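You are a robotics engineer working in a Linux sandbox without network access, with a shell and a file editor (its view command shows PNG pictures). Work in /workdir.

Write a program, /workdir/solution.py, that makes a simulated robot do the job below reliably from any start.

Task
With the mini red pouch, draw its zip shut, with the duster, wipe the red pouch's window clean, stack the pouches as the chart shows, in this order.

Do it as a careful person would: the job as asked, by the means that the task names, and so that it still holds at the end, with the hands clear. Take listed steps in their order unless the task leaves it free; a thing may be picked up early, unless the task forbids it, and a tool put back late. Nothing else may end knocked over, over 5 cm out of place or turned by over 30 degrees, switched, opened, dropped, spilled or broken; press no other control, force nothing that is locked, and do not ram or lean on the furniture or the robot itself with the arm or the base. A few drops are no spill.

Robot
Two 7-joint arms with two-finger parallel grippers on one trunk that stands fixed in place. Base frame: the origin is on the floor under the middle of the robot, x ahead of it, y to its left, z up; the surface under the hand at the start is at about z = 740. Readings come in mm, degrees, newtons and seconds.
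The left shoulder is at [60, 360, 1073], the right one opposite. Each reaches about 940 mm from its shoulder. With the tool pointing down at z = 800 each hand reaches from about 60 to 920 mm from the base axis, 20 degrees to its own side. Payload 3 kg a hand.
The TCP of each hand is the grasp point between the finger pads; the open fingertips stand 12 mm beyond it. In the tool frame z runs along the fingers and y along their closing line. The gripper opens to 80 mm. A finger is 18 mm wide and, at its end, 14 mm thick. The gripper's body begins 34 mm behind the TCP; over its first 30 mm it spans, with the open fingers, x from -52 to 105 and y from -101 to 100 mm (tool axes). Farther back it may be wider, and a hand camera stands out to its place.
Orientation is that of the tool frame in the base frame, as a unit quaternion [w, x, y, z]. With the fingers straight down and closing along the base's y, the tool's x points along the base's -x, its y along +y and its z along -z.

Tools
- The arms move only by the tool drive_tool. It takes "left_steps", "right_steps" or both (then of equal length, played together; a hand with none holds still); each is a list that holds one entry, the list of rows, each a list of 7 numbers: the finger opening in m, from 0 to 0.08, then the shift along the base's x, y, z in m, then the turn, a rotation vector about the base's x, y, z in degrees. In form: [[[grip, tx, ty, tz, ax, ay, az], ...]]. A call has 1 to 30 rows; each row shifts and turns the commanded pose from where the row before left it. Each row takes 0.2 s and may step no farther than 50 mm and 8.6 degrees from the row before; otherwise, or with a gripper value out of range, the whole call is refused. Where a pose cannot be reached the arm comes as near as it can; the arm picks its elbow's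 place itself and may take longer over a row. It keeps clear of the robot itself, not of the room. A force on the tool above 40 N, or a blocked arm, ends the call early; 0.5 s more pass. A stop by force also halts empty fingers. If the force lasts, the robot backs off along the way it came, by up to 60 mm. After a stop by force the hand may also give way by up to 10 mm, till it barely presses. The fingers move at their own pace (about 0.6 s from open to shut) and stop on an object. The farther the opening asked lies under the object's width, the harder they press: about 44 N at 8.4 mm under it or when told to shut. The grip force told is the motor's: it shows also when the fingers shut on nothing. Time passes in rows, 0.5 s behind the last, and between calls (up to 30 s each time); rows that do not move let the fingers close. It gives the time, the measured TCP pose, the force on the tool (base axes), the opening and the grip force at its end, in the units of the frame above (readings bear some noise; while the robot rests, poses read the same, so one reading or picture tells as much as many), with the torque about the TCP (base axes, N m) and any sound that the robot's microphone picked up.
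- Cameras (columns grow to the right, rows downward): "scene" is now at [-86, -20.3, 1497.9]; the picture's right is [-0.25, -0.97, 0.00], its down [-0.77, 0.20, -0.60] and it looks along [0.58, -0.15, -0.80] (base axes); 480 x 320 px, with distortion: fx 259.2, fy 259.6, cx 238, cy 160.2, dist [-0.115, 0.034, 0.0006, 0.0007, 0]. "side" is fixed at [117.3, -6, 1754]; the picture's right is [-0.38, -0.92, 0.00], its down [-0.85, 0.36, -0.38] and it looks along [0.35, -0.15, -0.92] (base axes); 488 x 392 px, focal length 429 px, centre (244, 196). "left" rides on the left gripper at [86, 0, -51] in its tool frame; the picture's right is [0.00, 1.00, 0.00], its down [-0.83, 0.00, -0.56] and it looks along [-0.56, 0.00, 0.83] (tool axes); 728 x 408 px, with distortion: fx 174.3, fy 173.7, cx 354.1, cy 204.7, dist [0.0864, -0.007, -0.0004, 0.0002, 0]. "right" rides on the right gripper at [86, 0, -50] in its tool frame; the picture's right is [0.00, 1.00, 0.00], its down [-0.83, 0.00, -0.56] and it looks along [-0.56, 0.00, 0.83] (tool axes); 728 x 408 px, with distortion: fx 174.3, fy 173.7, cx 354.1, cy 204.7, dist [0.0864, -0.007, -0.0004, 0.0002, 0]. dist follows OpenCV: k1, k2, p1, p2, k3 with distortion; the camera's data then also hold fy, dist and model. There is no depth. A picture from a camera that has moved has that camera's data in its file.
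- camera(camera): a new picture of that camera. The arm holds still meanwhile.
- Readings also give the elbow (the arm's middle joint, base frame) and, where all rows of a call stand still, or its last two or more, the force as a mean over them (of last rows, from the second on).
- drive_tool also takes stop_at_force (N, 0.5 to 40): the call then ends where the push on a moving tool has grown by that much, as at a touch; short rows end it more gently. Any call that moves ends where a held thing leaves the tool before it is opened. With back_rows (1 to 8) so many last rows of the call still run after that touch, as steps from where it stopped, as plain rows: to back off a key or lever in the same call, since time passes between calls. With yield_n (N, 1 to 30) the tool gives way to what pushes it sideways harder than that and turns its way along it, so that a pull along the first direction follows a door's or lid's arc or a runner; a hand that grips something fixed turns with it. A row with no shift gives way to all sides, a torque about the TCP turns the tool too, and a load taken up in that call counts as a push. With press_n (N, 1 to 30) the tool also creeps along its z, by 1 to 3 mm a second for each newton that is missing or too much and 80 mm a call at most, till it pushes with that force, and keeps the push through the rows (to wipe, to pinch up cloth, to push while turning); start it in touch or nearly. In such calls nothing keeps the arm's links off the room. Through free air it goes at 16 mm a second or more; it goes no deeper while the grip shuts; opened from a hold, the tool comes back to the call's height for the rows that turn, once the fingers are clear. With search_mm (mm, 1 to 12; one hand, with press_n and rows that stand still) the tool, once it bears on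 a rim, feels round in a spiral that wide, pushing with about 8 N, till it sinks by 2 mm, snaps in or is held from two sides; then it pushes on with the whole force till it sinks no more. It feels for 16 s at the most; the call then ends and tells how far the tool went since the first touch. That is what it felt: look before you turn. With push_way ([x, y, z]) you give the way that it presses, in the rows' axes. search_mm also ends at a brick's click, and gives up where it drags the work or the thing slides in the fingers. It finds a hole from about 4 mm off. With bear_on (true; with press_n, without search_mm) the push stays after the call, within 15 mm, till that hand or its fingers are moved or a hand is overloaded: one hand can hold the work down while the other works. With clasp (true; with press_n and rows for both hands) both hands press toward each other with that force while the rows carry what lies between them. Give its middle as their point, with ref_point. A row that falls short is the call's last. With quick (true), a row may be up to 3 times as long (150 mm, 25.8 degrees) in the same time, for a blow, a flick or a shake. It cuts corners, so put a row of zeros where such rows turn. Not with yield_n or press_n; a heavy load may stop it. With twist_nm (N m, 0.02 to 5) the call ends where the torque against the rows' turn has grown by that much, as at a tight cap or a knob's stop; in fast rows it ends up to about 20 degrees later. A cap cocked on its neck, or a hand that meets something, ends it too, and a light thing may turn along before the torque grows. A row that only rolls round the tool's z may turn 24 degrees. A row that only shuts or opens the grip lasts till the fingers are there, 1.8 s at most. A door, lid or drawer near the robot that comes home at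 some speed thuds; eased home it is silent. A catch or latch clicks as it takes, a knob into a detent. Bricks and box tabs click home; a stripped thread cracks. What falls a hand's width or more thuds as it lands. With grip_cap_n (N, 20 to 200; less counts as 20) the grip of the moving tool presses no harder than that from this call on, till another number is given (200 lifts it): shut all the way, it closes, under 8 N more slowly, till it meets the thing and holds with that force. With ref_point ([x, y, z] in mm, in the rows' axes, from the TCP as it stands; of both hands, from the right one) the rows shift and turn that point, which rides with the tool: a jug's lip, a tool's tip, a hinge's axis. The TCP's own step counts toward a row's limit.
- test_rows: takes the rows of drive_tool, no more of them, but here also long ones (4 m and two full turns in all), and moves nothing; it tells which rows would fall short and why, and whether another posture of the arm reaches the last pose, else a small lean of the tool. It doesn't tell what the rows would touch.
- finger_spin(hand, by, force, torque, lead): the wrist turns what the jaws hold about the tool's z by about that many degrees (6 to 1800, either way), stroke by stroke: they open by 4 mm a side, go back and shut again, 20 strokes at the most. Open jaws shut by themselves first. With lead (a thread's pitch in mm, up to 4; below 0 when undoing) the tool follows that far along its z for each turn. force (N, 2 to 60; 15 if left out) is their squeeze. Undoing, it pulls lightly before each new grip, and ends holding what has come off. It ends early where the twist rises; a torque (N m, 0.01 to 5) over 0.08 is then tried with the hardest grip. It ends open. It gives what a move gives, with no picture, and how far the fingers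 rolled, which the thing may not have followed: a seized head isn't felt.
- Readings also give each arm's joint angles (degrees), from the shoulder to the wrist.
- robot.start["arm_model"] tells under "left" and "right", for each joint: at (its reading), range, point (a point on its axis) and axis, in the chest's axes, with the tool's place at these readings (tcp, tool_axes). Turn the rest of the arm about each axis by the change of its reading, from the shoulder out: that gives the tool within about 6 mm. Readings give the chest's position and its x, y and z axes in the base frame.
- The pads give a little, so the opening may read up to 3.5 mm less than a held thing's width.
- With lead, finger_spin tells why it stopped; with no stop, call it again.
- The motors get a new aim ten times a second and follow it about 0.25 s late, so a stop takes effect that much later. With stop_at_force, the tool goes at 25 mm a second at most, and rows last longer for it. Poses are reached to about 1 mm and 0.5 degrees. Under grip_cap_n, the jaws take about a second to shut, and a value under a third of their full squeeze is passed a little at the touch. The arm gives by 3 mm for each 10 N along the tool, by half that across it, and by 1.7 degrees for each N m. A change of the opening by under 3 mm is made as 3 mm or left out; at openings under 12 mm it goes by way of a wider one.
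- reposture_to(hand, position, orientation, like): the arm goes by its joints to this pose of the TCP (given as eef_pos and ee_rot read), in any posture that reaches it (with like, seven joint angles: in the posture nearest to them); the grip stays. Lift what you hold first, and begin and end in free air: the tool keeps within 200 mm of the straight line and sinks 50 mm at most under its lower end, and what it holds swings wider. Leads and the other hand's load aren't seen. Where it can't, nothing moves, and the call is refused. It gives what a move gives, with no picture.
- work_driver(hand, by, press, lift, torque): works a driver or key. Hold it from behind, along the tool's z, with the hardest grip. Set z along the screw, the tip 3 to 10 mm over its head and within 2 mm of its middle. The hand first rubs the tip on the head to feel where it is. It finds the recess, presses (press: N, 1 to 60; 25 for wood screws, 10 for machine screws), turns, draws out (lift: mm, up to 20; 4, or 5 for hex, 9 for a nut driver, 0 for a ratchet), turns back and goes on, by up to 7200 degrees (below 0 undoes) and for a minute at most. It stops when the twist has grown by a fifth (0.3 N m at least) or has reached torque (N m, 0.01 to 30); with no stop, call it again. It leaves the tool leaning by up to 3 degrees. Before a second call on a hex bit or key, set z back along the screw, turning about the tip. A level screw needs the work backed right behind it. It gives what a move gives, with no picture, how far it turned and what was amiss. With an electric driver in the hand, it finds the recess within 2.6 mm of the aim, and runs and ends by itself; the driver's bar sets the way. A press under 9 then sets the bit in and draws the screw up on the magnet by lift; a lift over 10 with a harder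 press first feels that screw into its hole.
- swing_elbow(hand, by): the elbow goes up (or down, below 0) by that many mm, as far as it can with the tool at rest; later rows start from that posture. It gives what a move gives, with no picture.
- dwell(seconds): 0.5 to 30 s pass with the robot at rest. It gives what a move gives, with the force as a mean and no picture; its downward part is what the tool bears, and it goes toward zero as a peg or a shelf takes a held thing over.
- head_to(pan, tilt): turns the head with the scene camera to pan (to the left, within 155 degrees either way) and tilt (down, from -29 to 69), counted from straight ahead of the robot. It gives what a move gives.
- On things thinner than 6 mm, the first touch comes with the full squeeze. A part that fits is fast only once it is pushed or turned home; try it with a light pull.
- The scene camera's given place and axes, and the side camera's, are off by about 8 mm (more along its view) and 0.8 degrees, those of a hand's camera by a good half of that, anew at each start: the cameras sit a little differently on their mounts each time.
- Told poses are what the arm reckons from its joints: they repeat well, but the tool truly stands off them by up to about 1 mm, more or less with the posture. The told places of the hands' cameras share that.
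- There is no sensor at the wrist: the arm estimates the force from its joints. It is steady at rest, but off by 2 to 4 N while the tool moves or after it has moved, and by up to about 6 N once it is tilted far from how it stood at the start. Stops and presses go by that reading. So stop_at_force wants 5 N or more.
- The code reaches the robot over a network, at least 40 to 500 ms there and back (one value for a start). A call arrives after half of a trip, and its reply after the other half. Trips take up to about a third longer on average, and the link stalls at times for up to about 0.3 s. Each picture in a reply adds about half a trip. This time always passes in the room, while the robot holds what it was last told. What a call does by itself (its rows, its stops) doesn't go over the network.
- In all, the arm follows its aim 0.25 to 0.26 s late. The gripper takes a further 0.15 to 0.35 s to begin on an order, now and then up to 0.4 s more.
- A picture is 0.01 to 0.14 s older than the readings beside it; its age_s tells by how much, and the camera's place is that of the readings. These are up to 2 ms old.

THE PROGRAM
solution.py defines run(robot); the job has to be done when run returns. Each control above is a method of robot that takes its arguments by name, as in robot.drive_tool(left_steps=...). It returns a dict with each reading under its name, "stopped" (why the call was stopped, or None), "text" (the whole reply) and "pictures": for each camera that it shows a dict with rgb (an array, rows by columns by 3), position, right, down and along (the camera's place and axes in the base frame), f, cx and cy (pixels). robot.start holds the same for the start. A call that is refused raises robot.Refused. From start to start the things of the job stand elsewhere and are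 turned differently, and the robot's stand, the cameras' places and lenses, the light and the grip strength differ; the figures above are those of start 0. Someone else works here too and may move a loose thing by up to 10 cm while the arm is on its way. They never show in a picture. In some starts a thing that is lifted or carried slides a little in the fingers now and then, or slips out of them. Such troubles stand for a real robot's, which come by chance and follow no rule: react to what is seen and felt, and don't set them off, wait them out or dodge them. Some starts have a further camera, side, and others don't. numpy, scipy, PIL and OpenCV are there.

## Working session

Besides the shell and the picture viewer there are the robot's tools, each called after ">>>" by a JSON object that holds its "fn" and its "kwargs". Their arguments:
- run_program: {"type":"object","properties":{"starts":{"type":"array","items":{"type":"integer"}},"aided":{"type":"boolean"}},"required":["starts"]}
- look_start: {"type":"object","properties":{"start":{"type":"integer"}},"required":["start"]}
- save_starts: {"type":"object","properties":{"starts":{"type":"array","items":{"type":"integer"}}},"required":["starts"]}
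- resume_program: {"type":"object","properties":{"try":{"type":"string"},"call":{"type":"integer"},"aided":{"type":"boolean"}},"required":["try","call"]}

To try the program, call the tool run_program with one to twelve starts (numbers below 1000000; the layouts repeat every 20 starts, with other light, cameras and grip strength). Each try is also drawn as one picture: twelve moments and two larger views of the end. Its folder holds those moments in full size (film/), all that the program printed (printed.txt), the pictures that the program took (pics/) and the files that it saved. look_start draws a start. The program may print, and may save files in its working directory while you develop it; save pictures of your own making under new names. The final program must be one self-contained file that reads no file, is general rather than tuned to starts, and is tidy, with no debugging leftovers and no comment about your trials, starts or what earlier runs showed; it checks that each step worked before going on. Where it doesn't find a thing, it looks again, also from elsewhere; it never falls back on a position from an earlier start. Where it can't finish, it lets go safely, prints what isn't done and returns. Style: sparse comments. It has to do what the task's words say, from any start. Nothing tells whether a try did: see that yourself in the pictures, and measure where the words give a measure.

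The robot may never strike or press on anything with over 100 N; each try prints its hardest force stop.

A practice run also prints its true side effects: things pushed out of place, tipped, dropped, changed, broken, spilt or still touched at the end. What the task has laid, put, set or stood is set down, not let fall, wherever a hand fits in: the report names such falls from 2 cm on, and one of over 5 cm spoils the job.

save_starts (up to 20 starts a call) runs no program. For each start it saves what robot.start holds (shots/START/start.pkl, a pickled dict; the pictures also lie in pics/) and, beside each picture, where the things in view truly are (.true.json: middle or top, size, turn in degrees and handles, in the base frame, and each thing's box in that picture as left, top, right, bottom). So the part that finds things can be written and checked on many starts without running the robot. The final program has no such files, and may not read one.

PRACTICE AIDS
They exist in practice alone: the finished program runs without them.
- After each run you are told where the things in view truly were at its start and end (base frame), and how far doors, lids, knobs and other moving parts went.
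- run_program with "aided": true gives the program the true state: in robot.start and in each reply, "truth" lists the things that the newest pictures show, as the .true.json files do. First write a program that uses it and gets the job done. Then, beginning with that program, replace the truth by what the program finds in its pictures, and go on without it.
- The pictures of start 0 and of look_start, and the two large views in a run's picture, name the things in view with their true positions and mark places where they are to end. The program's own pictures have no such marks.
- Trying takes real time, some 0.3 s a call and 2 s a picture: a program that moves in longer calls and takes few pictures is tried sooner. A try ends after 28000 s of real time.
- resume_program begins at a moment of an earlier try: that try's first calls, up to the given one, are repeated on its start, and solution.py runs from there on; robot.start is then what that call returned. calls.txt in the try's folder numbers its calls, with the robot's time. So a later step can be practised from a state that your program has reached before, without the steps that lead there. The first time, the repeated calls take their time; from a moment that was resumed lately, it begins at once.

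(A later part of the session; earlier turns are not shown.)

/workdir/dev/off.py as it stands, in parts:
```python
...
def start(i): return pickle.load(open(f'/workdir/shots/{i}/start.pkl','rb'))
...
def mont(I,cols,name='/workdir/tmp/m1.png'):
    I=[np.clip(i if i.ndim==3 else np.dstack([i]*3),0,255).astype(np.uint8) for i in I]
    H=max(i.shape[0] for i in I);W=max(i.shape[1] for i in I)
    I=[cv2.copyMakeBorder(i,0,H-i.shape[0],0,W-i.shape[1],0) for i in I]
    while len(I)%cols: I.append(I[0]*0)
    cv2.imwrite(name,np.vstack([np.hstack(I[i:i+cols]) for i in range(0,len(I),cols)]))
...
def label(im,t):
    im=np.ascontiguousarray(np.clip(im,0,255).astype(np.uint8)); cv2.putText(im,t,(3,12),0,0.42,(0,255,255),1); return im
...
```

```bash
cd /workdir && cat src/p2_find.py
```

```text
# ---------------------------------------------------------------- finding things

POUCH, CORNER = vec(52.3, 76.8), 26.0
PLATE, CARD = vec(72.5, 100), vec(55, 80)
THICK = {'red': 36.0, 'blue': 24.5, 'card': 2.0, 'plate': 8.0, 'duster': 3.0, 'rack': 110.0}
ZIP_DEPTH, ZIP_END, PULL = 15.5, 64.0, 27.0


class Thing(namedtuple('Thing', 'pos yaw', defaults=(0.0,))):
    """The middle of a thing's top, and the heading of its short axis."""

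    def at(self, x, y, z=0.0):
        return self.pos + turn(Z, self.yaw) @ vec(x, y, z)

    def local(self, point):
        return (point - self.pos) @ turn(Z, self.yaw)

    def gap(self, half, point):
        return norm(np.maximum(abs(self.local(point)[:2]) - half, 0))


def apart(a, b):
    return norm((a - b)[:2])


def placed(points, poses):
    """Points turned and shifted by each row of x, y, yaw."""
    ahead, left = heading(poses[:, 2:]), heading(poses[:, 2:] + 90)
    return points[:, :1] * ahead + points[:, 1:2] * left + points[:, 2:] * Z + poses[:, None] * (1, 1, 0)


def disc(size):
    return cv2.getStructuringElement(cv2.MORPH_ELLIPSE, (int(size) | 1,) * 2)


def colour_mask(view, colour):
    """Pale colours are judged against the board's wood, which takes out the camera's cast."""
    r, g, b = np.moveaxis(view.log, 2, 0)
    tan = (r - b > 0.24) & (r - g < 0.36) & (g - b > 0.1)
    wood = tan & (g >= np.percentile(g[tan], 95) - 0.3) if tan.any() else ~tan
    warm, light = r - b - np.median((r - b)[wood]), g - np.median(g[wood])
    masks = {
        'red': (r - g > 0.45) & (b - g > -0.12),
        'blue': (b - r > 0.4) & (b - g > 0.1),
        'wood': (abs(warm) < 0.15) & (r - g < 0.3) & (light > -0.45),
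        'rack': tan & (light < -0.5),
        'plate': (abs(warm + 0.38) < 0.18) & (light > -0.2),
        'duster': (abs(warm + 0.28) < 0.12) & (abs(light + 0.45) < 0.4),
        'pull': np.interp(light, (-1.05, -0.7), (1, 0)) * (abs(r - g) < 0.4),
    }
    return masks[colour].astype(np.float32)


class Plan:
    """A view redrawn square on, as if all that it shows lay in one plane."""

    def __init__(self, view, middle, half, cell, axes=(X, Y), wall=np.inf):
        rows, columns = (np.arange(-h, h + cell, cell) for h in half)
        self.points = middle + rows[:, None, None] * axes[0] + columns[:, None] * axes[1]
        self.view, self.cell, self.pixels = view, cell, view.project(self.points)
        self.seen = (self.show(view.free) > 0.99) & (self.points[..., 0] < wall)

    def show(self, image):
        return self.view.sample(image, self.pixels)

    def mask(self, colour):
        return self.seen & (self.show(colour_mask(self.view, colour)) > 0.5)

    def morph(self, mask, how, size):
        return cv2.morphologyEx(mask.astype(np.uint8), how, disc(size / self.cell)) > 0

    def blobs(self, colour, least, fill=0, trim=0, within=True):
        """Patches of a colour with at least that area, the largest first."""
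        mask = self.morph(self.mask(colour) & within, cv2.MORPH_CLOSE, fill)
        labels, _ = ndimage.label(self.morph(mask, cv2.MORPH_OPEN, trim))
        areas = np.bincount(labels.ravel())[1:] * self.cell ** 2
        return [labels == i + 1 for i in np.argsort(-areas) if areas[i] >= least]

    def oblong(self, blob):
        points = self.points[blob]
        (x, y), (a, b), angle = cv2.minAreaRect(points[:, :2].astype(np.float32))
        return Thing(vec(x, y, points[0, 2]), wrap(angle + 90 * (a > b)))


def find_layout(view, floor, wall):
    """Rough places of everything on the board that bears the red pouch, from afar."""
    plan = Plan(view, vec(650, 0, floor + 12), (500, 850), 3.0, wall=wall - 25)
    reds = plan.blobs('red', 5000, 12, 12)
    for wood in plan.blobs('wood', 40000, trim=12):
        board = wood.any(axis=1)[:, None] & wood.any(axis=0)
        red = [blob for blob in reds if board[blob].mean() > 0.6]
        if red:
            near = plan.morph(board, cv2.MORPH_DILATE, 120)
            found = {
                'red': red[:1],
                'blue': plan.blobs('blue', 6000, 0, 60, near),
                'duster': plan.blobs('duster', 2500, 6, 36, board)[:1],
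                'plate': plan.blobs('plate', 14000, 0, 75, near)[:1],
                'rack': plan.blobs('rack', 4000, 15, 45, board)[:1],
            }
            return {kind: [Thing(at_height(pos, floor + THICK[kind]), yaw) for pos, yaw in map(plan.oblong, blobs)]
                    for kind, blobs in found.items() if blobs}
    return {}


def find_bare_spot(view, near):
    plan = Plan(view, near, (60, 170), 2.0)
    room = ndimage.distance_transform_edt(np.pad(plan.morph(plan.mask('wood'), cv2.MORPH_CLOSE, 10), 1))[1:-1, 1:-1]
    return plan.points[np.unravel_index(room.argmax(), room.shape)] if room.max() > 12 else None


def find_chart_bar(view, x):
    """Where the line of sight to the chart's red bar crosses the upright plane at x."""
    plan = Plan(view, vec(x, view.eye[1], 1100), (270, 700), 2.0, (Z, Y))
    blue = plan.morph(plan.mask('blue'), cv2.MORPH_DILATE, 60)
    bars = [blob for blob in plan.blobs('red', 600, 14) if blue[blob].any()]
    return plan.points[bars[0]].mean(axis=0) if bars else None


def crossing(eyes, points):
    ways = [(point - eye) / norm(point - eye) for eye, point in zip(eyes, points)]
    across = [np.eye(3) - np.outer(way, way) for way in ways]
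    return np.linalg.solve(sum(across), sum(a @ eye for a, eye in zip(across, eyes)))


def read_chart(view, bar, floor):
    """The layers from the bottom up: coloured bars are pouches, thin tan ones are cards."""
    plan = Plan(view, at_height(bar, floor + 280), (220, 35), 1.0, (Z, Y))
    seen = plan.seen.all(axis=1)
    r, g, b = plan.show(view.log).mean(axis=1).T
    blue, red = (ndimage.binary_closing(seen & rows, np.ones(9)) for rows in (b - r > 0.5, r - g > 0.6))
    rest = seen & ~blue & ~red
    if not rest.any():
        return []
    paper = rest & (g >= np.median(g[rest]))
    card = rest & (g - b > np.median((g - b)[paper]) + 0.06) & (g < np.median(g[paper]) - 0.15)
    layers = [(band.start, kind) for kind, rows, least in (('blue', blue, 15), ('red', red, 15), ('card', card, 3))
              for band, in ndimage.find_objects(ndimage.label(rows)[0]) if band.stop - band.start >= least]
    return [kind for _, kind in sorted(layers)]


def fit_outline(view, unlike, guess, half, corner=0.0, thick=0.0):
    """The pose at which the image steps up most clearly across the outline of a box."""
    arc = (0, 30, 60, 90) if corner else (0,)
    corners = [vec(*(half - corner), 0) * np.sign(heading(45.0 + q)) + corner * heading(q + a + 0.0)
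               for q in (0, 90, 180, 270) for a in arc]
    points, ways = polyline(corners + corners[:1], 9)

    def score(poses, gaps):
        at, way = placed(points + Z * guess.pos[2], poses), placed(ways, poses * Z)
        at[..., 2] -= thick * (np.cross(view.eye - at, way)[..., 2] > 0)
        sides = [view.across(unlike, at, way, gap) for gap in gaps]
        return np.mean([np.tanh((out - inside) / (0.1 + inside)) * seen for inside, out, seen in sides], axis=(0, 2))

    pixel = view.focal[0] / norm(guess.pos - view.eye)
    pose, quality = search(lambda p: score(p, [7 * pixel]), (*guess.pos[:2], guess.yaw), (30, 30, 18), (5, 5, 6), 1)
    if quality < 0.7:
        pose, _ = search(lambda p: score(p, [9 * pixel]) * (1 - np.hypot(*(p - guess.pos).T[:2]) / 600),
                         pose, (130, 130, 90), (10, 10, 10), 1)
    gaps = vec(0.8, 2, 4.5) * pixel
    (x, y, yaw), quality = search(lambda p: score(p, gaps), pose, (9, 9, 8), (3, 3, 2))
    return Thing(vec(x, y, guess.pos[2]), wrap(yaw, guess.yaw)), quality


def find(view, kind, guess):
    """The thing near the guess, and how well it shows, from 0 to 1."""
    if kind == 'rack':
        return find_racked_card(view, guess)
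    if kind == 'duster':
        return find_duster(view, guess)
    if kind == 'card':
        return find_flat_card(view, guess)
    unlike = 1 - cv2.morphologyEx(colour_mask(view, kind), cv2.MORPH_CLOSE, disc(9))
    shape = (PLATE, 0.0) if kind == 'plate' else (POUCH, CORNER)
    return fit_outline(view, 0.25 * unlike, guess, *shape, THICK[kind])


def find_flat_card(view, guess):
    """It has nearly the board's colour, so only part of its outline shows well."""
    plan = Plan(view, guess.pos, (40, 40), 4.0)
    tan = plan.mask('wood')
    if not tan.any():
        return guess, 0.0
    image = view.log - np.median(plan.show(view.log)[tan], axis=0)
    card, quality = fit_outline(view, np.hypot(image[..., 1], 3 * (image[..., 0] - image[..., 2])), guess, CARD)
    return card, 1.3 * quality * Plan(view, card.pos, (36, 36), 4.0).mask('wood').mean()


def find_duster(view, guess):
    plan = Plan(view, guess.pos, (190, 190), 2.0)
    ground, best = plan.mask('wood') + 0.4 * plan.mask('red'), (guess, 0.0)
    for blob in plan.blobs('duster', 1500, 8, 24):
        around = plan.morph(blob, cv2.MORPH_DILATE, 24) & ~plan.morph(blob, cv2.MORPH_DILATE, 10)
        quality = (ground[around].mean() + plan.seen[around].all()) / 2 * (blob.sum() * plan.cell ** 2 < 15000)
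        if quality > best[1]:
            best = Thing(plan.points[blob].mean(axis=0)), quality
    return best


def find_racked_card(view, guess):
    """An upright card, by its light cut edges round a dark face; its yaw is that of its top edge."""
    w = CARD[1]
    points, ways = polyline(vec((-w, 0, -70), (-w, 0, 0), (w, 0, 0), (w, 0, -50)) + Z * guess.pos[2], 6)
    inner = points * (0.93, 1, 1) - Z * 7
    green = np.ascontiguousarray(view.log[..., 1])

    def score(poses, gap):
        at = placed(points, poses)
        one, other, seen = view.across(green, at, placed(ways, poses * Z), gap)
        edge, face = (view.sample(green, view.project(p)) for p in (at, placed(inner, poses)))
        peak = np.tanh(4 * (edge - one)) + np.tanh(4 * (edge - other))
        return np.average((peak + np.tanh(4 * (edge - face))) * seen, 1, 1 + abs(ways[:, 2])) / 2

    pose, _ = search(lambda p: score(p, 3.0), (*guess.pos[:2], 0), (51, 130, 4), (3, 1.3, 2), 1)
    (x, y, yaw), quality = search(lambda p: score(p, 2.5), pose, (18, 1.5, 1.5), (1, 0.5, 0.5), 2)
    return Thing(vec(x, y, guess.pos[2]), yaw), quality


def edge_width(view, pos, rot):
    """How wide a held card's top edge shows against the black pads; it narrows if the card slides."""
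    plan = Plan(view, pos - rot[:, 2] * 3, (5, 8), 0.1, rot.T)
    profile = plan.show(view.rgb).mean(axis=(0, 2))
    profile = profile / max(np.percentile(profile, 30), 1)
    return plan.cell * np.interp(profile, (1.3, max(2.2, profile.max())), (0, 1)).sum()


def zip_track(s):
    """The slider's place on a pouch and the heading into the pouch, s mm on from the middle of its end."""
    straight, arc = POUCH[0] - CORNER, CORNER * np.pi / 2
    inward = 90 + np.sign(s) * np.clip((abs(s) - straight) / arc, 0, 1) * 90
    middle = np.stack([np.clip(s, -straight, straight), CORNER - POUCH[1] + np.maximum(abs(s) - straight - arc, 0),
                       np.full_like(inward, -ZIP_DEPTH)], -1)
    return middle - (CORNER + 1) * heading(inward), inward


def find_pull(views, pouch, expected):
    """How far along its track the slider is, where its pull's tip is on the pouch, and how well the pull shows."""
    band = pouch.pos + zip_track(np.arange(-110.0, 111, 4))[0] @ turn(Z, -pouch.yaw)
    darks = [cv2.polylines(colour_mask(view, 'pull'), [view.project(band).round().astype(np.int32)], False, 0.3, 8)
             for view in views]
    darks = [cv2.GaussianBlur(dark, (0, 0), 1.5) for dark in darks]
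    lengths = PULL + vec(-17, -14, -11, -8, -5, -2, 2, 5)[:, None]
    weights = vec(1, 1, 1, 1, 1, 2, -2, -1) / 7

    def ray(poses):
        s, swing, droop = poses.T
        slider, inward = zip_track(s)
        slope = heading(droop)
        return slider[:, None], -(heading(inward + swing) * slope[:, :1] + Z * slope[:, 1:2])[:, None]

    def score(poses):
        slider, way = (part @ turn(Z, -pouch.yaw) for part in ray(poses))
        at, total = pouch.pos + slider + way * lengths, 0
        for view, dark in zip(views, darks):
            one, other, seen = view.across(dark, at, way, 7 * view.focal[0] / norm(pouch.pos - view.eye))
            total = total + ((view.sample(dark, view.project(at)) - (one + other) / 2) * seen) @ weights
        return total / len(views) * (abs(poses[:, 0]) < ZIP_END + 6)

    pose, quality = search(score, (expected, 0, 21), (40, 88, 49), (2, 6, 7), 3)
    slider, way = ray(pose[None])
    return pose[0], (slider + way * PULL).ravel(), quality


def find_slider(view, pouch):
    """How far along its track the slider is, from a close view of the pull hanging before the red wall."""
    red, drops = colour_mask(view, 'red'), np.arange(5.0, 11)

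    def score(poses):
        s, slope = poses.T[..., None]
        total = 0
        for aside in np.arange(-7.5, 8):
            points = zip_track(s + slope * (drops - 1) + aside)[0] - drops[:, None] * Z
            pixels = view.project(pouch.pos + points @ turn(Z, -pouch.yaw))
            total = total - np.cos(aside * np.pi / 8) * view.sample(red, pixels)
        return total.mean(axis=1) / 5

    (s, _), quality = search(score, (ZIP_END - 10, 0), (18, 1.2), (1, 0.2), 3)
    return s, quality
```

```bash
cd /workdir && cat src/p3_arm.py
```

```text
# ---------------------------------------------------------------- arms

class Trouble(Exception):
    pass


REACH = 778.0
Goal = namedtuple('Goal', 'pos angles grip pace', defaults=(None, None, None, 45.0))


def box(xs, ys, zs):
    return np.array(list(itertools.product(xs, ys, zs)), float)


HAND = np.vstack([box((-24, 24), (-102, 102), (-34,)), box((-32, 32), (-104, 104), (-60, -100)),
                  box((-52,), (-25, 25), (-52, -100)), box((108,), (-22, 22), (-38, -85))]
                 + [54 * heading(np.arange(0.0, 360, 45)) - Z * back for back in (160, 295)])


def finger(opening):
    return np.vstack([box((-10, 10), (-1, 15), (13, -4)), box((-11, 11), (14, 27), (-18, -36))]) + Y * opening / 2


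class Arm:
    def __init__(self, rig, side):
        self.rig, self.side = rig, side
        self.sign = 1 if side == 'left' else -1
        self.shoulder = vec(60, 360 * self.sign, 1073)
        self.home = vec(420, 580 * self.sign, 1020)
        self.angles, self.grip, self.source = np.zeros(3), 80.0, None
        self.mount, self.tilt, self.shot = None, np.zeros(3), None
        self.sync()
        self.calibrate(rig.state['pictures'].get(side) or rig.picture(side))

    def reading(self, name):
        return np.array(self.rig.state[f'{self.side}_{name}'], float)

    @property
    def opening(self):
        return float(self.reading('opening'))

    def measured(self):
        return self.reading('eef_pos'), Rotation.from_quat(np.roll(self.reading('ee_rot'), -1)).as_matrix()

    def sync(self):
        self.pos, rot = self.measured()
        yaw, pitch, roll = Rotation.from_matrix(rot @ DOWN).as_euler('ZYX', degrees=True)
        self.angles = vec(wrap(yaw, self.angles[0], 360), -pitch, -roll)

    def error(self):
        pos, rot = self.measured()
        return max(norm(pos - self.pos), 2 * norm(rotvec(rot @ tool(*self.angles).T)))

    def holds(self):
        return self.grip == 0 and self.opening > 0.25

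    def lean(self, pos, angles):
        """How far the hand has to lean away from the shoulder to leave the arm room."""
        return float(np.clip((370 - apart(wrist(pos, angles), self.shoulder)) / 5.5, 0, 15))

    def rows(self, goals):
        rows = []
        for goal in goals:
            pos = self.pos if goal.pos is None else goal.pos
            angles = self.angles if goal.angles is None else vec(*goal.angles)
            self.grip = self.grip if goal.grip is None else goal.grip
            n = int(max(norm(pos - self.pos) / goal.pace, norm(angles - self.angles) / 7.5) + 0.98) or 1
            for p, a in zip(np.linspace(self.pos, pos, n + 1)[1:], np.linspace(self.angles, angles, n + 1)[1:]):
                shift, spin = self.rig.off_wall(p, a) - self.pos, rotvec(tool(*a) @ tool(*self.angles).T)
                parts = int(max(norm(shift) / 49, norm(spin) / 8.5)) + 1
                shift = np.round(shift / parts, 1)
                rows += [np.r_[self.grip / 1000, shift / 1000, spin / parts].tolist()] * parts
                self.pos, self.angles = self.pos + shift * parts, a
        return rows

    def follow(self, goals, **options):
        return self.rig.drive({self: goals}, **options)

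    def move(self, pos=None, angles=None, grip=None, pace=45.0, rest=0, **options):
        return self.follow([Goal(pos, angles, grip, pace)] + [Goal()] * rest, **options)

    def rise(self, height, pace=45.0):
        self.move(self.pos + Z * height, pace=pace, slack=np.inf)
        self.sync()

    def swing(self, pos, angles):
        """By the joints, with the elbow up, and outward where the hand leans that way."""
        x, y, _ = wrist(pos, angles) - self.shoulder
        bearing, out = np.degrees(np.arctan2(y, x)), 100 * max(0, -self.sign * tool(*angles)[1, 2])
        like = vec(-self.sign * bearing - out, 20, out, 125, 0, 35, self.sign * (angles[0] - bearing))
        quaternion = np.roll(Rotation.from_matrix(tool(*angles)).as_quat(), 1)
        self.pos, self.angles = pos, angles
        reply = self.rig.call('reposture_to', hand=self.side, position=pos.tolist(),
                              orientation=quaternion.tolist(), like=like.tolist())
        if reply['stopped'] or self.error() > 8:
            raise Trouble(reply['stopped'] or 'the arm fell short')

    def travel(self, pos, angles, grip=None):
        """Up, across and down; a swing bulges outward, so near the wall it goes in two parts."""
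        rig, angles = self.rig, vec(*angles)
        if self.pos[2] < rig.clear - 15:
            self.rise(rig.clear - self.pos[2])
        low = pos[2] < rig.clear - 15
        above = rig.off_wall(at_height(pos, rig.clear) if low else pos, angles)
        shift, spin, bulge = above - self.pos, angles - self.angles, apart(above, self.pos) ** 2 / 800
        excess = max(rig.past_wall(self.pos + shift * k, self.angles + spin * k) + bulge * k * (1 - k)
                     for k in (0.15, 0.3, 0.5, 0.7, 0.85))
        if excess > 2:
            self.swing(self.pos + shift / 2 - X * (15 + 2 * min(excess, 40)), self.angles + spin / 2)
        self.swing(above, angles)
        if low or grip not in (None, self.grip):
            self.move(pos, grip=grip)

    def park(self):
        self.travel(self.home, (0, 0, 0))

    def calibrate(self, picture):
        pos, rot = self.measured()
        view = View(picture, (picture['position'] - pos) @ rot, picture_axes(picture) @ rot)
        shift, quality = fit_mount(view, self.opening)
        self.mount = view.eye + shift * (quality > 0.5)

    def shoot(self):
        self.shot = self.rig.picture(self.side), *self.measured(), self.opening
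        return self.shot

    def view(self, picture, pos, rot, opening):
        tilted = rot @ Rotation.from_rotvec(self.tilt).as_matrix()
        view = View(picture, pos + tilted @ self.mount, picture_axes(picture) @ rot @ tilted.T)
        body = box((-24, 26), np.linspace(-104, 104, 9), (-32, -50))
        for part in (finger(opening), finger(opening) * (1, -1, 1), body):
            outline = cv2.convexHull(view.project(pos + part @ rot.T).astype(np.int32))
            cv2.fillConvexPoly(view.free, outline, 0)
        return view

    def look(self):
        return self.view(*self.shoot())

    def aim(self, eye, angles, over=True):
        pos = eye - tool(*angles) @ self.mount
        pos = pos - (pos - self.shoulder) * (1, 1, 0) * max(0, 1 - REACH / apart(pos, self.shoulder))
        (self.travel if over else self.move)(pos, angles, 80)


def wrist(pos, angles):
    return pos - tool(*angles)[:, 2] * 320


def picture_axes(picture):
    return vec(picture['right'], picture['down'], picture['along'])


class Rig:
    def __init__(self, robot):
        self.robot, self.state = robot, dict(robot.start)
        self.wall, self.clear = np.inf, 900.0
        self.left, self.right = Arm(self, 'left'), Arm(self, 'right')

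    def call(self, name, **arguments):
        try:
            reply = getattr(self.robot, name)(**arguments)
        except self.robot.Refused as refusal:
            raise Trouble(f'{name} was refused: {refusal}')
        self.state.update(reply)
        return reply

    def picture(self, camera):
        return self.call('camera', camera=camera)['pictures'][camera]

    def overview(self):
        picture = self.picture('scene')
        return View(picture, vec(*picture['position']), picture_axes(picture))

    def past_wall(self, pos, angles):
        return pos[0] + (HAND @ tool(*angles)[0]).max() + 14 - self.wall

    def off_wall(self, pos, angles):
        return pos - X * max(0.0, self.past_wall(pos, angles))

    def drive(self, plans, slack=6.0, **options):
        """Plays the goals of one or both arms; tells whether an expected touch ended them."""
        rows = {arm: arm.rows(goals) for arm, goals in plans.items()}
        count = max(map(len, rows.values()))
        for arm in rows:
            rows[arm] += [[arm.grip / 1000] + [0.0] * 6] * (count - len(rows[arm]))
        for i in range(0, count, 30):
            steps = {f'{arm.side}_steps': [rows[arm][i:i + 30]] for arm in rows}
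            stopped = self.call('drive_tool', **steps, **options)['stopped']
            if stopped:
                break
        pressed, error = 'press_n' in options, max(arm.error() for arm in rows)
        if stopped or pressed or error > slack:
            for arm in rows:
                arm.sync()
            if not pressed and not (stopped and 'stop_at_force' in options):
                raise Trouble(stopped or f'the arm fell {error:.0f} mm short')
        return bool(stopped)
```

```bash
cd /workdir && sed -n 1,290p src/p4_job.py
```

```text
# ---------------------------------------------------------------- the job

TABLE = 740.0
CARD_HANG = 87.0
SLID = 0  # DEV
PINCH = {'blue': 5.5, 'red': 0.0}


class Job:
    def __init__(self, robot):
        self.rig = Rig(robot)
        self.left, self.right = self.rig.left, self.rig.right
        self.floor, self.bias = TABLE + 10, np.zeros(3)
        self.things, self.chart, self.stack, self.lifted = {}, [], [], []
        self.slider, self.duster_place, self.halves_wiped, self.half_turns = -40.0, None, 0, 0
        self.fetched, self.card_width, self.stack_seen = False, np.inf, 0.0

    def attempt(self, step, *arguments, tries=4):
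        for remaining in range(tries - 1, -1, -1):
            try:
                return step(*arguments)
            except Trouble as trouble:
                print(f'{step.__name__}: {trouble}')
                self.let_go()
                if not remaining:
                    raise

    def let_go(self):
        for arm in (self.left, self.right):
            arm.sync()
            try:
                if arm.source:
                    self.put_back(arm)
                if arm.grip == 0:
                    arm.move(grip=28, rest=2, slack=np.inf)
                if apart(arm.pos, arm.home) > 50:
                    arm.rise(45, 15)
                    arm.move(arm.pos + (0, 40 * arm.sign, 90), slack=np.inf)
                    arm.park()
            except Trouble as trouble:
                print(f'clearing the {arm.side} hand: {trouble}')

    def put_back(self, arm):
        """Returns the load to where it was taken; if it has been lost, it will be sought under the hand."""
        (kind, pos, angles), arm.source = arm.source, None
        if arm.holds():
            arm.rise(max(self.rig.clear + 75 - arm.pos[2], 0), 20)
            arm.travel(at_height(pos, arm.pos[2]), angles)
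            arm.move(pos + Z * 3, pace=5, stop_at_force=8)
        elif kind != 'card':
            self.things[kind][0] = Thing(at_height(arm.pos, self.floor + THICK[kind]))

    # -- looking

    def hover(self, arm, kind, thing, yaw, shift=0.0):
        height = {'plate': 230, 'card': 210, 'rack': 190}.get(kind, 170)
        eye = thing.pos + shift + Z * height - heading(yaw) * (35 + 20 * abs(np.sin(np.radians(yaw - thing.yaw))))
        arm.aim(eye + vec(-40, 105, 0) * (kind == 'rack'), (yaw, 0, 0))

    def locate(self, arm, kind, guess, yaw=0.0):
        """Looks from straight above; failing that, from higher up and from all round."""
        shifts = [vec(0, 0, 110), vec(0, 130, 90), vec(0, -130, 90), vec(-110, 0, 90)]
        shift = np.zeros(3)
        for _ in range(8):
            try:
                self.hover(arm, kind, guess, yaw, shift)
            except Trouble:
                if not shift.any():
                    raise
                arm.sync()
            thing, quality = find(arm.look(), kind, Thing(guess.pos + shift * (0.6, 0.6, 0), guess.yaw))
            if quality > 0.55 and not shift.any() and apart(thing.pos, guess.pos) < (170 if kind == 'rack' else 35):
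                return thing
            if quality > 0.55:
                guess, shift = thing, np.zeros(3)
            elif shifts:
                shift = shifts.pop(0)
            else:
                break
        raise Trouble(f'the {kind} thing was not found')

    def update(self, arm, kind, yaw=0.0):
        try:
            thing = self.locate(arm, kind, self.things[kind][0], yaw)
        except Trouble:
            self.let_go()
            self.resurvey(kind)
            raise
        self.things[kind][0] = Thing(thing.pos, wrap(thing.yaw, -10))
        return self.things[kind][0]

    def resurvey(self, kind):
        """Seeks things of a kind all over the board; one too many is the one on the stack."""
        found = find_layout(self.rig.overview(), self.floor, self.rig.wall).get(kind, [])
        found.sort(key=lambda thing: apart(thing.pos, self.things['plate'][0].pos))
        spare = len(found) - len(self.things[kind])
        if spare >= 0:
            self.things[kind] = [Thing(pos + self.bias, yaw) for pos, yaw in found[spare:]]

    def survey(self):
        rig = self.rig
        rig.drive({arm: [Goal(arm.home, (0, 0, 0), 80)] for arm in (self.left, self.right)}, slack=60)
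        view, rough = self.scan(('red', 'blue'))
        rig.wall = max(pouch.pos[0] for pouch in rough['red'] + rough['blue']) + 50
        self.study_chart(view)
        red = self.gauge(rough['red'][0])
        _, rough = self.scan(('red', 'duster', 'plate', 'rack') + ('blue',) * self.chart.count('blue'), view)
        self.bias = np.clip(red.pos - rough['red'][0].pos, -35, 35)
        self.things = {kind: [Thing(pos + self.bias, yaw) for pos, yaw in things] for kind, things in rough.items()}
        self.things['red'] = [red]

    def scan(self, wanted, view=None):
        for pan in (None, None, -10, -40, 20):
            if pan is not None:
                self.right.park()
                self.rig.call('head_to', pan=pan, tilt=50)
            view = view or self.rig.overview()
            layout = find_layout(view, self.floor, self.rig.wall)
            if all(len(layout.get(kind, ())) >= wanted.count(kind) for kind in wanted):
                return view, layout
            view = None
        raise Trouble('not all things of the job were found')

    def gauge(self, guess):
        """Feels the board's height, and takes the right camera's tilt from two views of the red pouch."""
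        arm = self.right
        red = self.locate(arm, 'red', guess)
        shots = [arm.shot]
        spot = find_bare_spot(arm.view(*arm.shot), at_height(red.pos, self.floor))
        if spot is None:
            raise Trouble('no bare spot shows on the board')
        arm.travel(at_height(spot, TABLE + 42), (0, 0, 0), 0)
        if not arm.move(at_height(spot, TABLE), pace=0.5, stop_at_force=6):
            raise Trouble('the board was not felt')
        self.floor = arm.pos[2] - TIP - 0.3
        self.rig.clear = self.floor + 155
        red = Thing(at_height(red.pos, self.floor + THICK['red']), red.yaw)
        self.hover(arm, 'red', red, 110.0)
        shots.append(arm.shoot())

        def mismatch(*tilt):
            arm.tilt = vec(*tilt, 0)
            a, b = (find(arm.view(*shot), 'red', red)[0].pos for shot in shots)
            return (a - b)[:2]

        gaps = np.array([mismatch(*tilt) for tilt in ((0.03, 0), (0, 0.03), (-0.03, 0), (0, -0.03))])
        tilt = np.linalg.lstsq((gaps[2:] - gaps[:2]).T / 0.06, gaps.mean(axis=0), rcond=None)[0]
        arm.tilt = vec(*tilt, 0) * (norm(tilt) < 0.04)
        return find(arm.view(*shots[1]), 'red', red)[0]

    def study_chart(self, overview):
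        """Reads the chart, whose distance is also that of the wall."""
        arm, safe = self.left, self.rig.wall
        guess = find_chart_bar(overview, safe + 70)
        eyes, points = [], []
        for aside in (90, -90, 0, -250, 250):
            arm.aim(vec(safe - 230, aside + (0 if guess is None else guess[1]), self.floor + 380), (0, 30, 0))
            view = arm.look()
            point = find_chart_bar(view, safe)
            if point is not None:
                eyes, points = eyes + [view.eye], points + [point]
            if len(points) == 2:
                break
        else:
            raise Trouble('the chart was not found')
        bar = crossing(eyes, points)
        self.rig.wall = bar[0] - 2
        for back, height in ((160, 230), (190, 260), (150, 200)):
            arm.aim(at_height(bar - X * back, self.floor + height), (0, 45, 0))
            self.chart = read_chart(arm.look(), bar, self.floor)
            if self.chart.count('red') == 1 and 'blue' in self.chart:
                return arm.park()
        raise Trouble('the chart could not be read')

    # -- the zip

    def view_pull(self, red, expected):
        arm, views, (slider, inward) = self.right, [], zip_track(expected)
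        for aside in (-38, 38):
            eye = red.at(*(slider - 72 * heading(inward + aside) + Z * 105))
            arm.aim(eye, (red.yaw + np.clip(inward + aside / 2, 45, 150), 0, 0), over=not views)
            views.append(arm.look())
        return find_pull(views, red, expected)

    def locate_pull(self, red):
        expected, others = self.slider, [0.0, ZIP_END, -40.0]
        for _ in range(6):
            s, tip, quality = self.view_pull(red, expected)
            if quality > 0.35 and abs(s - expected) < 20:
                return s, tip
            if quality < 0.35 and not others:
                break
            expected = s if quality > 0.35 else others.pop(0)
        raise Trouble('the pull was not found')

    def shut_zip(self):
        self.update(self.right, 'plate')
        red = self.update(self.right, 'red', 70.0)
        self.slider, tip = self.locate_pull(red)
        if self.slider > ZIP_END - 20 and self.zip_is_shut(red):
            return
        self.draw_zip(red, self.slider, tip)
        self.slider = ZIP_END - 5
        if not self.zip_is_shut(self.update(self.right, 'red', 70.0)):
            raise Trouble('the slider is not at its end')

    def zip_is_shut(self, red):
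        arm, (end, inward), places = self.right, zip_track(ZIP_END), []
        for aside in (-20, 5):
            eye = red.at(*(end - 50 * heading(inward + aside) + Z * 44))
            arm.aim(eye, (red.yaw + 150, 28, 0), over=not places)
            places.append(find_slider(arm.look(), red))
        s, quality = np.mean(places, axis=0)
        if quality > 0.4:
            self.slider = s
        return quality > 0.4 and s > ZIP_END - 3.5

    def draw_zip(self, red, start, tip):
        """The fingers face the pouch from the pull's tip and swing the pull out as they close."""
        arm, slider = self.right, zip_track(start)[0]
        core = vec(*np.clip(tip[:2], CORNER - POUCH, POUCH - CORNER), 0)
        facing = wrap(np.degrees(np.arctan2(*(core - tip)[1::-1])), 90, 360)
        yaw, first, last = np.clip(facing, (15, 85, 145), 175)
        length = (slider - core) @ heading(yaw) + CORNER + 12
        opening = 2 * abs((tip - slider) @ heading(yaw + 90)) + 22

        def goal(s, yaw, pitch, height, pace=5.0):
            outward = X * 0.3 * max(s - max(start, 32), 0)  # keeps the pull taut round the last corner
            pos = red.at(*(zip_track(s)[0] - length * heading(yaw) + outward))
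            height = max(height, np.interp(self.things['plate'][0].gap(PLATE, pos), (21, 33), (24, 14)))
            return Goal(at_height(pos, self.floor + height), (red.yaw + yaw, pitch, 0), pace=pace)

        lean = min(arm.lean(*goal(start, yaw, 0, 0)[:2]), 8)
        height = np.clip(THICK['red'] + tip[2], 14.5 + lean / 10, 24)
        above, low = goal(start, yaw, -lean, 70, 30)._replace(grip=opening), goal(start, yaw, -lean, height, 8)
        closer = np.clip(CORNER + 12 - apart(tip, core), 0, 4)  # for a pull that hangs down the wall
        arm.follow([above, Goal(), Goal(), low, Goal(low.pos + closer * heading(red.yaw + yaw))])
        arm.move(grip=0, rest=2, grip_cap_n=200)
        if not arm.holds() or arm.opening > 2.6:
            raise Trouble('the pull is not between the fingers')
        arm.follow([goal(start, a, -lean, 17) for a in np.linspace(yaw, first, 10)])
        path = [goal(s, np.clip(zip_track(s)[1], first, last), np.interp(s, (-30, 50), (-lean, 13)), 17)
                for s in np.linspace(start, ZIP_END + 18, 24)]
        arm.follow(path[:1])
        aside = at_height(red.at(0, 230), self.rig.clear)
        self.hold(red.at(-4, 35), (red.yaw + last - 210, 16 + (last - 145) / 5, 0), 50, aside)
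        arm.follow(path + [Goal()] * 2, slack=10)
        arm.move(grip=14, rest=2)
        arm.move(arm.pos - heading(arm.angles[0]) * 15 + Z * 12, pace=8)
        self.left.rise(60, 12)
        self.left.move(aside)
        self.left.park()

    def hold(self, point, angles, grip, via):
        arm = self.left
        arm.travel(via, angles)
        arm.follow([Goal(point + (0, 40, 60), grip=grip), Goal(point + Z * 30, pace=25),
                    Goal(at_height(point, self.floor + 23), pace=8)])
        arm.move(rest=3, press_n=20, bear_on=True, push_way=[0, 0, -1])

    # -- the window

    def wipe_window(self):
        arm = self.right
        self.take_duster()
        while self.halves_wiped < 2:
            if self.halves_wiped > self.half_turns:
                self.turn_pouch()
            self.wipe_half()
        self.left.park()
        _, pos, angles = arm.source
        arm.travel(pos + Z * 65, angles)
        arm.move(pos + Z * 3, pace=10)
        arm.move(grip=50, rest=1)
        arm.source = None
        arm.move(pos + Z * 90, pace=25)
        self.update(arm, 'duster')

    def take_duster(self):
        arm = self.right
        for yaw, height, grip in ((0, 14.0, 44), (70, 12.5, 60), (0, 11.5, 70)):
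            duster = self.update(arm, 'duster')
            lean = arm.lean(duster.pos, (yaw, 0, 0))
            height += lean / 10 + (THICK['red'] - 2) * (self.things['red'][0].gap(POUCH, duster.pos) == 0)
            pos, angles = at_height(duster.pos, self.floor + height), (yaw, -lean, 0)
            arm.follow([Goal(pos + Z * 70, angles, grip, 25), Goal(pos + Z * 25, pace=20), Goal(pos, pace=7)])
            arm.move(grip=0, rest=2, grip_cap_n=200)
            if arm.holds():
```

```bash
cd /workdir && sed -n 290,540p src/p4_job.py; cat src/p5_run.py; cat dev/off.py dev/cv.py dev/ed.py
```

```text
            if arm.holds():
                self.duster_place = arm.source = self.duster_place or ('duster', pos, angles)
                return arm.move(at_height(pos, self.rig.clear), pace=25)
        raise Trouble('the duster could not be pinched up')

    def stand_by(self):
        red = self.things['red'][0]
        self.right.travel(at_height(red.at(20, -200), self.rig.clear + 10), (red.yaw + 90, 28, 0))

    def wipe_half(self):
        """Wipes the right half of the window while the left hand holds the other."""
        arm = self.right
        for _ in range(3):
            self.stand_by()
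            red = self.update(self.left, 'red', -90.0)
            self.hold(red.at(0, 60), (red.yaw - 90, 20, 0), 44, red.at(0, 100, 110))
            angles = (red.yaw + 90, 28, -arm.lean(red.at(-30, -58), (red.yaw + 90, 28, 0)))
            arm.follow([Goal(red.at(0, -60, 100), angles, pace=30), Goal(red.at(0, -35, 70), pace=20),
                        Goal(red.at(0, -35, 3), pace=12)])
            arm.follow([Goal(red.at(x, y, z), pace=17) for x in (0, 15, 30, 22, 7, -7, -22, -30, -15)
                        for y, z in ((-58, 3), (0, -1), (-58, 3))], slack=10)
            if not arm.holds():
                raise Trouble('the duster has left the fingers')
            arm.move(red.at(0, -70, 120), pace=25)
            self.stand_by()
            self.left.rise(60, 12)
            if apart(self.update(self.left, 'red', -90.0).at(0, -40), red.at(0, -40)) < 25:
                self.halves_wiped += 1
                return
        raise Trouble('the pouch slides about under the duster')

    def turn_pouch(self):
        """Half a turn under the spread fingers, far enough from the plate for the corners to pass."""
        arm, red, plate = self.left, self.things['red'][0], self.things['plate'][0]
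        spot = red.pos
        while plate.gap(PLATE, spot) < 95 and apart(spot, red.pos) < 25:
            spot = spot + Y * 5
        arm.travel(red.pos + Z * 40, (red.yaw, 0, 0), 80)
        arm.follow([Goal(red.pos - Z, pace=10), Goal(), Goal(spot - Z, pace=5), Goal(angles=(-188, 0, 0)), Goal(),
                    Goal(spot + Z * 50, pace=15)])
        self.things['red'] = [Thing(spot)]
        self.half_turns += 1

    # -- the stack

    def build_stack(self):
        self.stack = [('plate', self.attempt(self.update, self.right, 'plate'))]
        for kind in self.chart:
            self.fetched = False
            self.attempt(self.add_layer, kind)

    def target(self, kind=None):
        """Where the next layer goes: on the top one, a little toward the plate's middle."""
        plate, top = self.stack[0][1], self.stack[-1][1]
        shift = np.clip((plate.pos - top.pos) / 2, -4, 4) * (1, 1, 0)
        return Thing(top.pos + shift + Z * THICK.get(kind, 0), plate.yaw)

    def add_layer(self, kind):
        arm = self.right
        if self.fetched:
            self.hover(arm, kind, self.target(kind), 0.0)
            layer, quality = find(arm.look(), kind, self.target(kind))
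            self.fetched = quality > 0.5 and apart(layer.pos, self.target().pos) < 80
        if not self.fetched and kind == 'card':
            self.take_card()
            self.fetched = True
            self.bring_card()
            self.lay_card()
        elif not self.fetched:
            self.choose_pouch(kind)
            self.take_pouch(arm, kind)
            self.fetched = True
            self.lay_pouch(arm, kind, self.target())
        spot = self.target(kind)
        layer = self.locate(arm, kind, spot)
        print('LAYER', kind, spot.local(layer.pos)[:2], round(layer.yaw - spot.yaw, 1))  # DEV
        for _ in range(3):
            if not 8 < apart(layer.pos, spot.pos) < 85:
                break
            if len(self.stack) == 1:
                self.centre_card(layer, spot)
            elif not self.square_up(kind, layer, spot):
                break
            layer = self.locate(arm, kind, spot)
            print('LAYER again', spot.local(layer.pos)[:2], round(layer.yaw - spot.yaw, 1))  # DEV
        if apart(layer.pos, spot.pos) > 25:
            raise Trouble(f'the {kind} layer does not lie on the stack')
        if kind != 'card':
            self.things[kind].pop(0)
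        self.stack.append((kind, layer))
        self.stack_seen = self.rig.state['t']
        self.rig.clear = max(self.rig.clear, layer.pos[2] + 70)

    def square_up(self, kind, layer, spot):
        """Pushes the edge that stands out most with the sides of both fingers, if the wall leaves room."""
        arm, off = self.right, spot.local(layer.pos)
        axis = int(abs(off[1]) > abs(off[0]))
        out = heading(spot.yaw + 90 * axis) * np.sign(off[axis])
        half, yaw = CARD if kind == 'card' else POUCH, wrap(spot.yaw + 90 * axis, 20)
        angles = (yaw, 15 * (out[0] > 0.5), 0)
        end = spot.pos + out * (half[axis] + 9) - Z * 3
        touch = end + out * (abs(off[axis]) + 40 * abs(np.radians(layer.yaw - spot.yaw)))
        if self.rig.past_wall(touch + out * 4, angles) > 0:
            return False
        arm.travel(touch + out * 10 + Z * 40, angles, 50)
        arm.follow([Goal(touch + out * 10, pace=8), Goal(end, pace=3), Goal(), Goal(end + out * 6, pace=3),
                    Goal(end + out * 6 + Z * 40, pace=15)])
        return True

    def take_card(self):
        arm = self.right
        card = self.locate(arm, 'rack', self.things['rack'][0])
        if abs(card.pos[1] - arm.pos[1]) < 40:
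            card = self.locate(arm, 'rack', Thing(card.pos - Y * 20))
        pos, angles = at_height(card.pos, self.floor + CARD_HANG), (card.yaw, 0, 0)
        arm.move(card.pos + Z * 30, angles, 16, pace=25, rest=3)
        if arm.move(pos, pace=5, stop_at_force=7):
            raise Trouble('a finger met the cards')
        arm.move(grip=0, rest=5, grip_cap_n=200)
        if not arm.holds():
            raise Trouble('no card is between the fingers')
        arm.source = 'card', pos, angles
        if SLID: arm.move(grip=12, rest=2); arm.move(pos + Z * SLID * (len(self.stack) + 1) / 8, pace=5); arm.move(grip=0, rest=5)  # DEV
        arm.follow([Goal(pos + Z * 30, pace=12), Goal(pos + Z * 145, pace=25)])

    def bring_card(self):
        """Over the stack, checks that the card has not slid; the first card, felt on the plate, sets the measure."""
        arm = self.right
        for _ in range(4):
            kind, top = self.stack[-1]
            arm.travel(at_height(top.at(0, 30), max(arm.pos[2], top.pos[2] + 145)), (top.yaw + 90, 0, 0))
            view = arm.look()
            seen, quality = find(view, kind, top)
            if quality > 0.4 and self.stack_moved(seen):
                continue
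            width, firm = edge_width(view, *arm.measured()), top if kind == 'plate' else self.vacant()
            if width > 0.87 * self.card_width or not firm:
                return
            if self.regrip_card(firm) < 4:
                self.card_width = width
                return
        raise Trouble('the card does not stay put in the fingers')

    def stack_moved(self, seen):
        """Takes in where the top layer has been seen; if it is far off, the whole stack has gone along."""
        kind, top = self.stack[-1]
        moved = apart(seen.pos, top.pos) > 20
        if moved:
            self.stack = [(name, Thing(seen.at(*top.local(layer.pos)), layer.yaw + seen.yaw - top.yaw))
                          for name, layer in self.stack]
        self.stack[-1] = kind, seen
        return moved

    def regrip_card(self, spot):
        """Stands the card on a firm spot and grips it anew; tells how far it had slid."""
        arm, height, angles = self.right, self.right.pos[2], (spot.yaw + 90, 0, 0)
        arm.follow([Goal(at_height(spot.pos, height), angles, pace=25), Goal(spot.pos + Z * (CARD_HANG + 38), pace=20)])
        arm.move(spot.pos + Z * (CARD_HANG - 8), pace=1.2, stop_at_force=7)
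        slid = arm.pos[2] - spot.pos[2] - CARD_HANG
        if slid >= 4:
            arm.move(grip=12, rest=2)
            arm.move(spot.pos + Z * CARD_HANG, pace=5)
            arm.move(grip=0, rest=5)
        arm.move(at_height(spot.pos, height), pace=25)
        return slid

    def lay_card(self):
        """Stands the card on the far rim and lets it lean down on the lower finger."""
        arm, (kind, top), roll = self.right, self.stack[-1], 30.0
        yaw, way, foot = top.yaw + 90, heading(top.yaw), top.at(36 if kind == 'plate' else 44, 0)
        pos = foot - tool(yaw, 0, roll)[:, 2] * CARD_HANG
        arm.follow([Goal(at_height(pos, arm.pos[2]), pace=25), Goal(pos + Z * 25, (yaw, 0, roll), pace=20),
                    Goal(pos + Z * 2, pace=6)])
        arm.move(grip=80)
        arm.source = None

        def support(lean, ahead=0.0):
            angles = (yaw, 0, np.interp(lean, (54, 90), (roll, 10)))
            ledge = foot + way * ahead + 106 * (Z * np.cos(np.radians(lean)) - way * np.sin(np.radians(lean)))
            return Goal(ledge - tool(*angles) @ vec(0, 40, -3), angles, pace=6 if ahead else 10)

        flat = 80 if kind == 'plate' else 91.5
        arm.follow([support(lean) for lean in np.linspace(54, 80, 7)]
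                   + [support(min(flat, 87), 5), support(flat, 5), Goal(), support(flat, -12)])

    def centre_card(self, card, spot):
        """Slides the card over the plate under the spread fingertips."""
        arm, back = self.right, -np.clip(card.pos[0] - spot.pos[0] + 10, 0, 35) * X
        offset = back @ turn(Z, card.yaw) + Z * TIP
        arm.travel(card.at(*offset) + Z * 8, (card.yaw, 0, 0), 70)
        if arm.move(arm.pos - Z * 15, pace=0.8, stop_at_force=5):
            end = Goal(at_height(spot.at(*offset), arm.pos[2]), (spot.yaw, 0, 0), pace=3)
            arm.follow([Goal(), Goal(), end, Goal()], press_n=5)
        arm.rise(30, 10)

    def vacant(self):
        """A bare place on the board where a pouch has lain."""
        plate, pouches = self.stack[0][1], self.things['blue'] + self.things['red']
        return next((Thing(at_height(pos, self.floor), yaw) for pos, yaw in self.lifted
                     if plate.gap(PLATE, pos) > 75 and all(apart(pos, other.pos) > 135 for other in pouches)), None)

    def choose_pouch(self, colour):
        """Puts the nearest pouch of the colour first; the left hand brings it over if it is out of reach."""
        def far(pouch):
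            return apart(pouch.pos - X * 45, self.right.shoulder) > REACH

        pouches, vacant = self.things[colour], self.vacant()
        pouches.sort(key=lambda pouch: (far(pouch) and not vacant, apart(pouch.pos, self.stack[0][1].pos)))
        if far(self.update(self.right, colour, 90.0)) and vacant:
            self.right.park()
            self.update(self.left, colour, -90.0)
            self.take_pouch(self.left, colour)
            self.lay_pouch(self.left, colour, vacant)
            pouches[0] = Thing(vacant.pos + Z * THICK[colour])
            self.left.park()
        if self.rig.state['t'] > self.stack_seen + 15:
            self.stack_moved(self.locate(self.right, *self.stack[-1]))
            self.update(self.right, colour, 90.0)

    def take_pouch(self, arm, colour):
        """Pinches the long wall on the robot's side."""
        pouch = self.things[colour][0]
        pos, angles = pouch.at(-44.5, 0, -PINCH[colour]), (pouch.yaw - 90 * arm.sign, 0, 0)
        arm.follow([Goal(pos + Z * 80, angles, 34, 25), Goal(pos + Z * 30, pace=20), Goal(pos, pace=8)])
        arm.move(grip=0, rest=3, grip_cap_n=20)
        if not arm.holds():
            raise Trouble('the pouch is not between the fingers')
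        arm.source, way = (colour, pos, angles), heading(pouch.yaw)
        self.lifted.append(pouch)
        arm.follow([Goal(pos + way * 10 + Z * 40, pace=10), Goal(pos + way * 20 + Z * 150, pace=18)])

    def lay_pouch(self, arm, colour, spot):
        """It hangs from the fingers, so its far side touches first and the hand swings down about that."""
        pos, angles = spot.at(-46.5, 0, THICK[colour] - PINCH[colour]), (spot.yaw - 90 * arm.sign, 0, 0)
        above = at_height(spot.at(18, 0), max(arm.pos[2], spot.pos[2] + 140))
        arm.follow([Goal(at_height(arm.pos, above[2]), pace=25), Goal(above, angles, pace=22), Goal(), Goal(),
                    Goal(spot.at(18, 0, 120), pace=15)])
        arm.follow([Goal(spot.at(x, 0, z), pace=8) for x, z in ((18, 101), (17, 100), (-7, 92), (-28, 75), (-42, 55))]
                   + [Goal(pos + Z * 7, pace=6)])
        arm.move(grip=28, rest=2)
        arm.source = None
        arm.follow([Goal(pos + Z * 28, pace=5), Goal(pos + Z * 66, grip=80, pace=10)])


def run(robot):
    undone = ['shutting the zip', 'wiping the window', 'stacking the pouches']
    job = Job(robot)
    try:
        job.attempt(job.survey)
        for step in (job.shut_zip, job.wipe_window):
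            job.attempt(step)
            undone.pop(0)
        job.build_stack()
        undone.pop(0)
    except Trouble:
        print('Not done:', ', '.join(undone))
    finally:
        job.let_go()
exec(open('/workdir/src/p1_base.py').read())
import pickle,time,glob,json
np.set_printoptions(suppress=True,precision=2,linewidth=200)
def pose(s,h):
    w,x,y,z=s[h+'_ee_rot']; return np.array(s[h+'_eef_pos']),Rotation.from_quat([x,y,z,w]).as_matrix()
def toolview(p,s,h):
    t,R=pose(s,h)
    return View(p,R.T@(p['position']-t),np.array([p['right'],p['down'],p['along']])@R)
def start(i): return pickle.load(open(f'/workdir/shots/{i}/start.pkl','rb'))
def mount(s,h):
    v=toolview(s['pictures'][h],s,h); return v.eye+fit_mount(v,s[h+'_opening'])[0]
def baseview(p,s,h,m):
    t,R=pose(s,h); return View(p,t+R@m,np.array([p['right'],p['down'],p['along']]))
def raster(v,o,a,b,w,h,s,img=None):
    A,B=np.meshgrid(np.arange(w*s)/s-w/2,np.arange(h*s)/s-h/2)
    return v.sample(v.rgb[...,::-1].copy() if img is None else img,v.project(np.array(o,float)+A[...,None]*a+B[...,None]*b))
def mont(I,cols,name='/workdir/tmp/m1.png'):
    I=[np.clip(i if i.ndim==3 else np.dstack([i]*3),0,255).astype(np.uint8) for i in I]
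    H=max(i.shape[0] for i in I);W=max(i.shape[1] for i in I)
    I=[cv2.copyMakeBorder(i,0,H-i.shape[0],0,W-i.shape[1],0) for i in I]
    while len(I)%cols: I.append(I[0]*0)
    cv2.imwrite(name,np.vstack([np.hstack(I[i:i+cols]) for i in range(0,len(I),cols)]))
def things(i):
    T=[]
    for f in glob.glob(f'/workdir/shots/{i}/pics/*.true.json'):
        for t in json.load(open(f))['things']:
            if not any(t['centre']==u['centre'] for u in T): T.append(t)
    return T
exec(open('/workdir/src/p2_find.py').read()); exec(open('/workdir/src/p3_arm.py').read())
def load(f):
    p=pickle.load(open(f,'rb')); c=p['cam']
    if c=='scene': v=View(p,vec(*p['position']),picture_axes(p))
    else:
        a=Arm.__new__(Arm); a.mount=p['mount']; a.tilt=p.get('tilt',np.zeros(3)); v=a.view(p,*pose(p['read'],c),p['read'][c+'_opening'])
    v.truth=p['truth'] or []; v.name=f.split('runs/')[-1]; v.p=p
    return v
def tr(v,n): return [t for t in v.truth if n in t['name']]
def label(im,t):
    im=np.ascontiguousarray(np.clip(im,0,255).astype(np.uint8)); cv2.putText(im,t,(3,12),0,0.42,(0,255,255),1); return im
def planimg(pl): return pl.view.sample(pl.view.rgb[...,::-1].copy(),pl.view.project(pl.points))
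def draw(v,pts,im=None,col=(0,255,0),s=1):
    im=np.ascontiguousarray(v.rgb[...,::-1].astype(np.uint8)) if im is None else im
    for u in v.project(np.array(pts)): cv2.circle(im,tuple(np.round(u*s+(s-1)/2).astype(int).tolist()),0,col,-1)
    return im
def colourmap(v):
    im=np.zeros(v.free.shape+(3,),np.uint8)
    for k,c in (('pull',(255,0,255)),('wood',(90,160,200)),('rack',(20,60,100)),('plate',(255,255,255)),('duster',(0,200,0)),('red',(0,0,255)),('blue',(255,100,0))): im[(colour_mask(v,k)*v.free)>0]=c
    return im
# views of a clean run's pictures (needs shots/START)
exec(open('/workdir/dev/off.py').read())
_M={}
def cview(run,s,n,opening=80):
    f=glob.glob(f'/workdir/runs/{run}_start{s}/pics/{n:03d}_*.png')[0]; h=f.split('_')[-1][:-4]
    p=json.load(open(f[:-3]+'json')); p['rgb']=cv2.imread(f)[...,::-1]
    if h=='scene': return View(p,vec(*p['position']),picture_axes(p))
    if (s,h) not in _M:
        st=start(s); p0=st['pictures'][h]; t0,R0=pose(st,h); _M[s,h]=picture_axes(p0)@R0,(p0['position']-t0)@R0,mount(st,h)
    A,e,m=_M[s,h]; arm=Arm.__new__(Arm); arm.mount=m; arm.tilt=np.zeros(3)
    R=Rotation.from_matrix(picture_axes(p).T@A).as_matrix(); v=arm.view(p,vec(*p['position'])-R@e,R,opening); v.R=R; v.cam=h; return v
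def outline(t,half): return [t.at(x*half[0],y*half[1]) for a in np.linspace(-1,1,40) for x,y in ((a,1),(a,-1),(1,a),(-1,a))]
def sub(f, a, b):
    f = '/workdir/src/' + f if '/' not in f else f
    s = open(f).read(); assert s.count(a) == 1, (f, s.count(a), a); open(f, 'w').write(s.replace(a, b))
def block(f, a, z, b):
    f = '/workdir/src/' + f if '/' not in f else f
    s = open(f).read(); assert s.count(a) == 1, (f, s.count(a), a); i = s.index(a); j = s.index(z, i + 1) if z else len(s); open(f, 'w').write(s[:i] + b + s[j:])
```

```bash
cd /workdir && cat > tmp/a.py <<'E'
exec(open('dev/off.py').read())
I=[]
for i in (64,61,62,67):
    s=start(i)
    for c in ('left','right','scene'):
        I.append(label(cv2.resize(np.asarray(s['pictures'][c]['rgb'])[...,::-1],(480,270)),f'{i} {c}'))
mont(I,3)
E
python tmp/a.py
```

```text
(no output)
```

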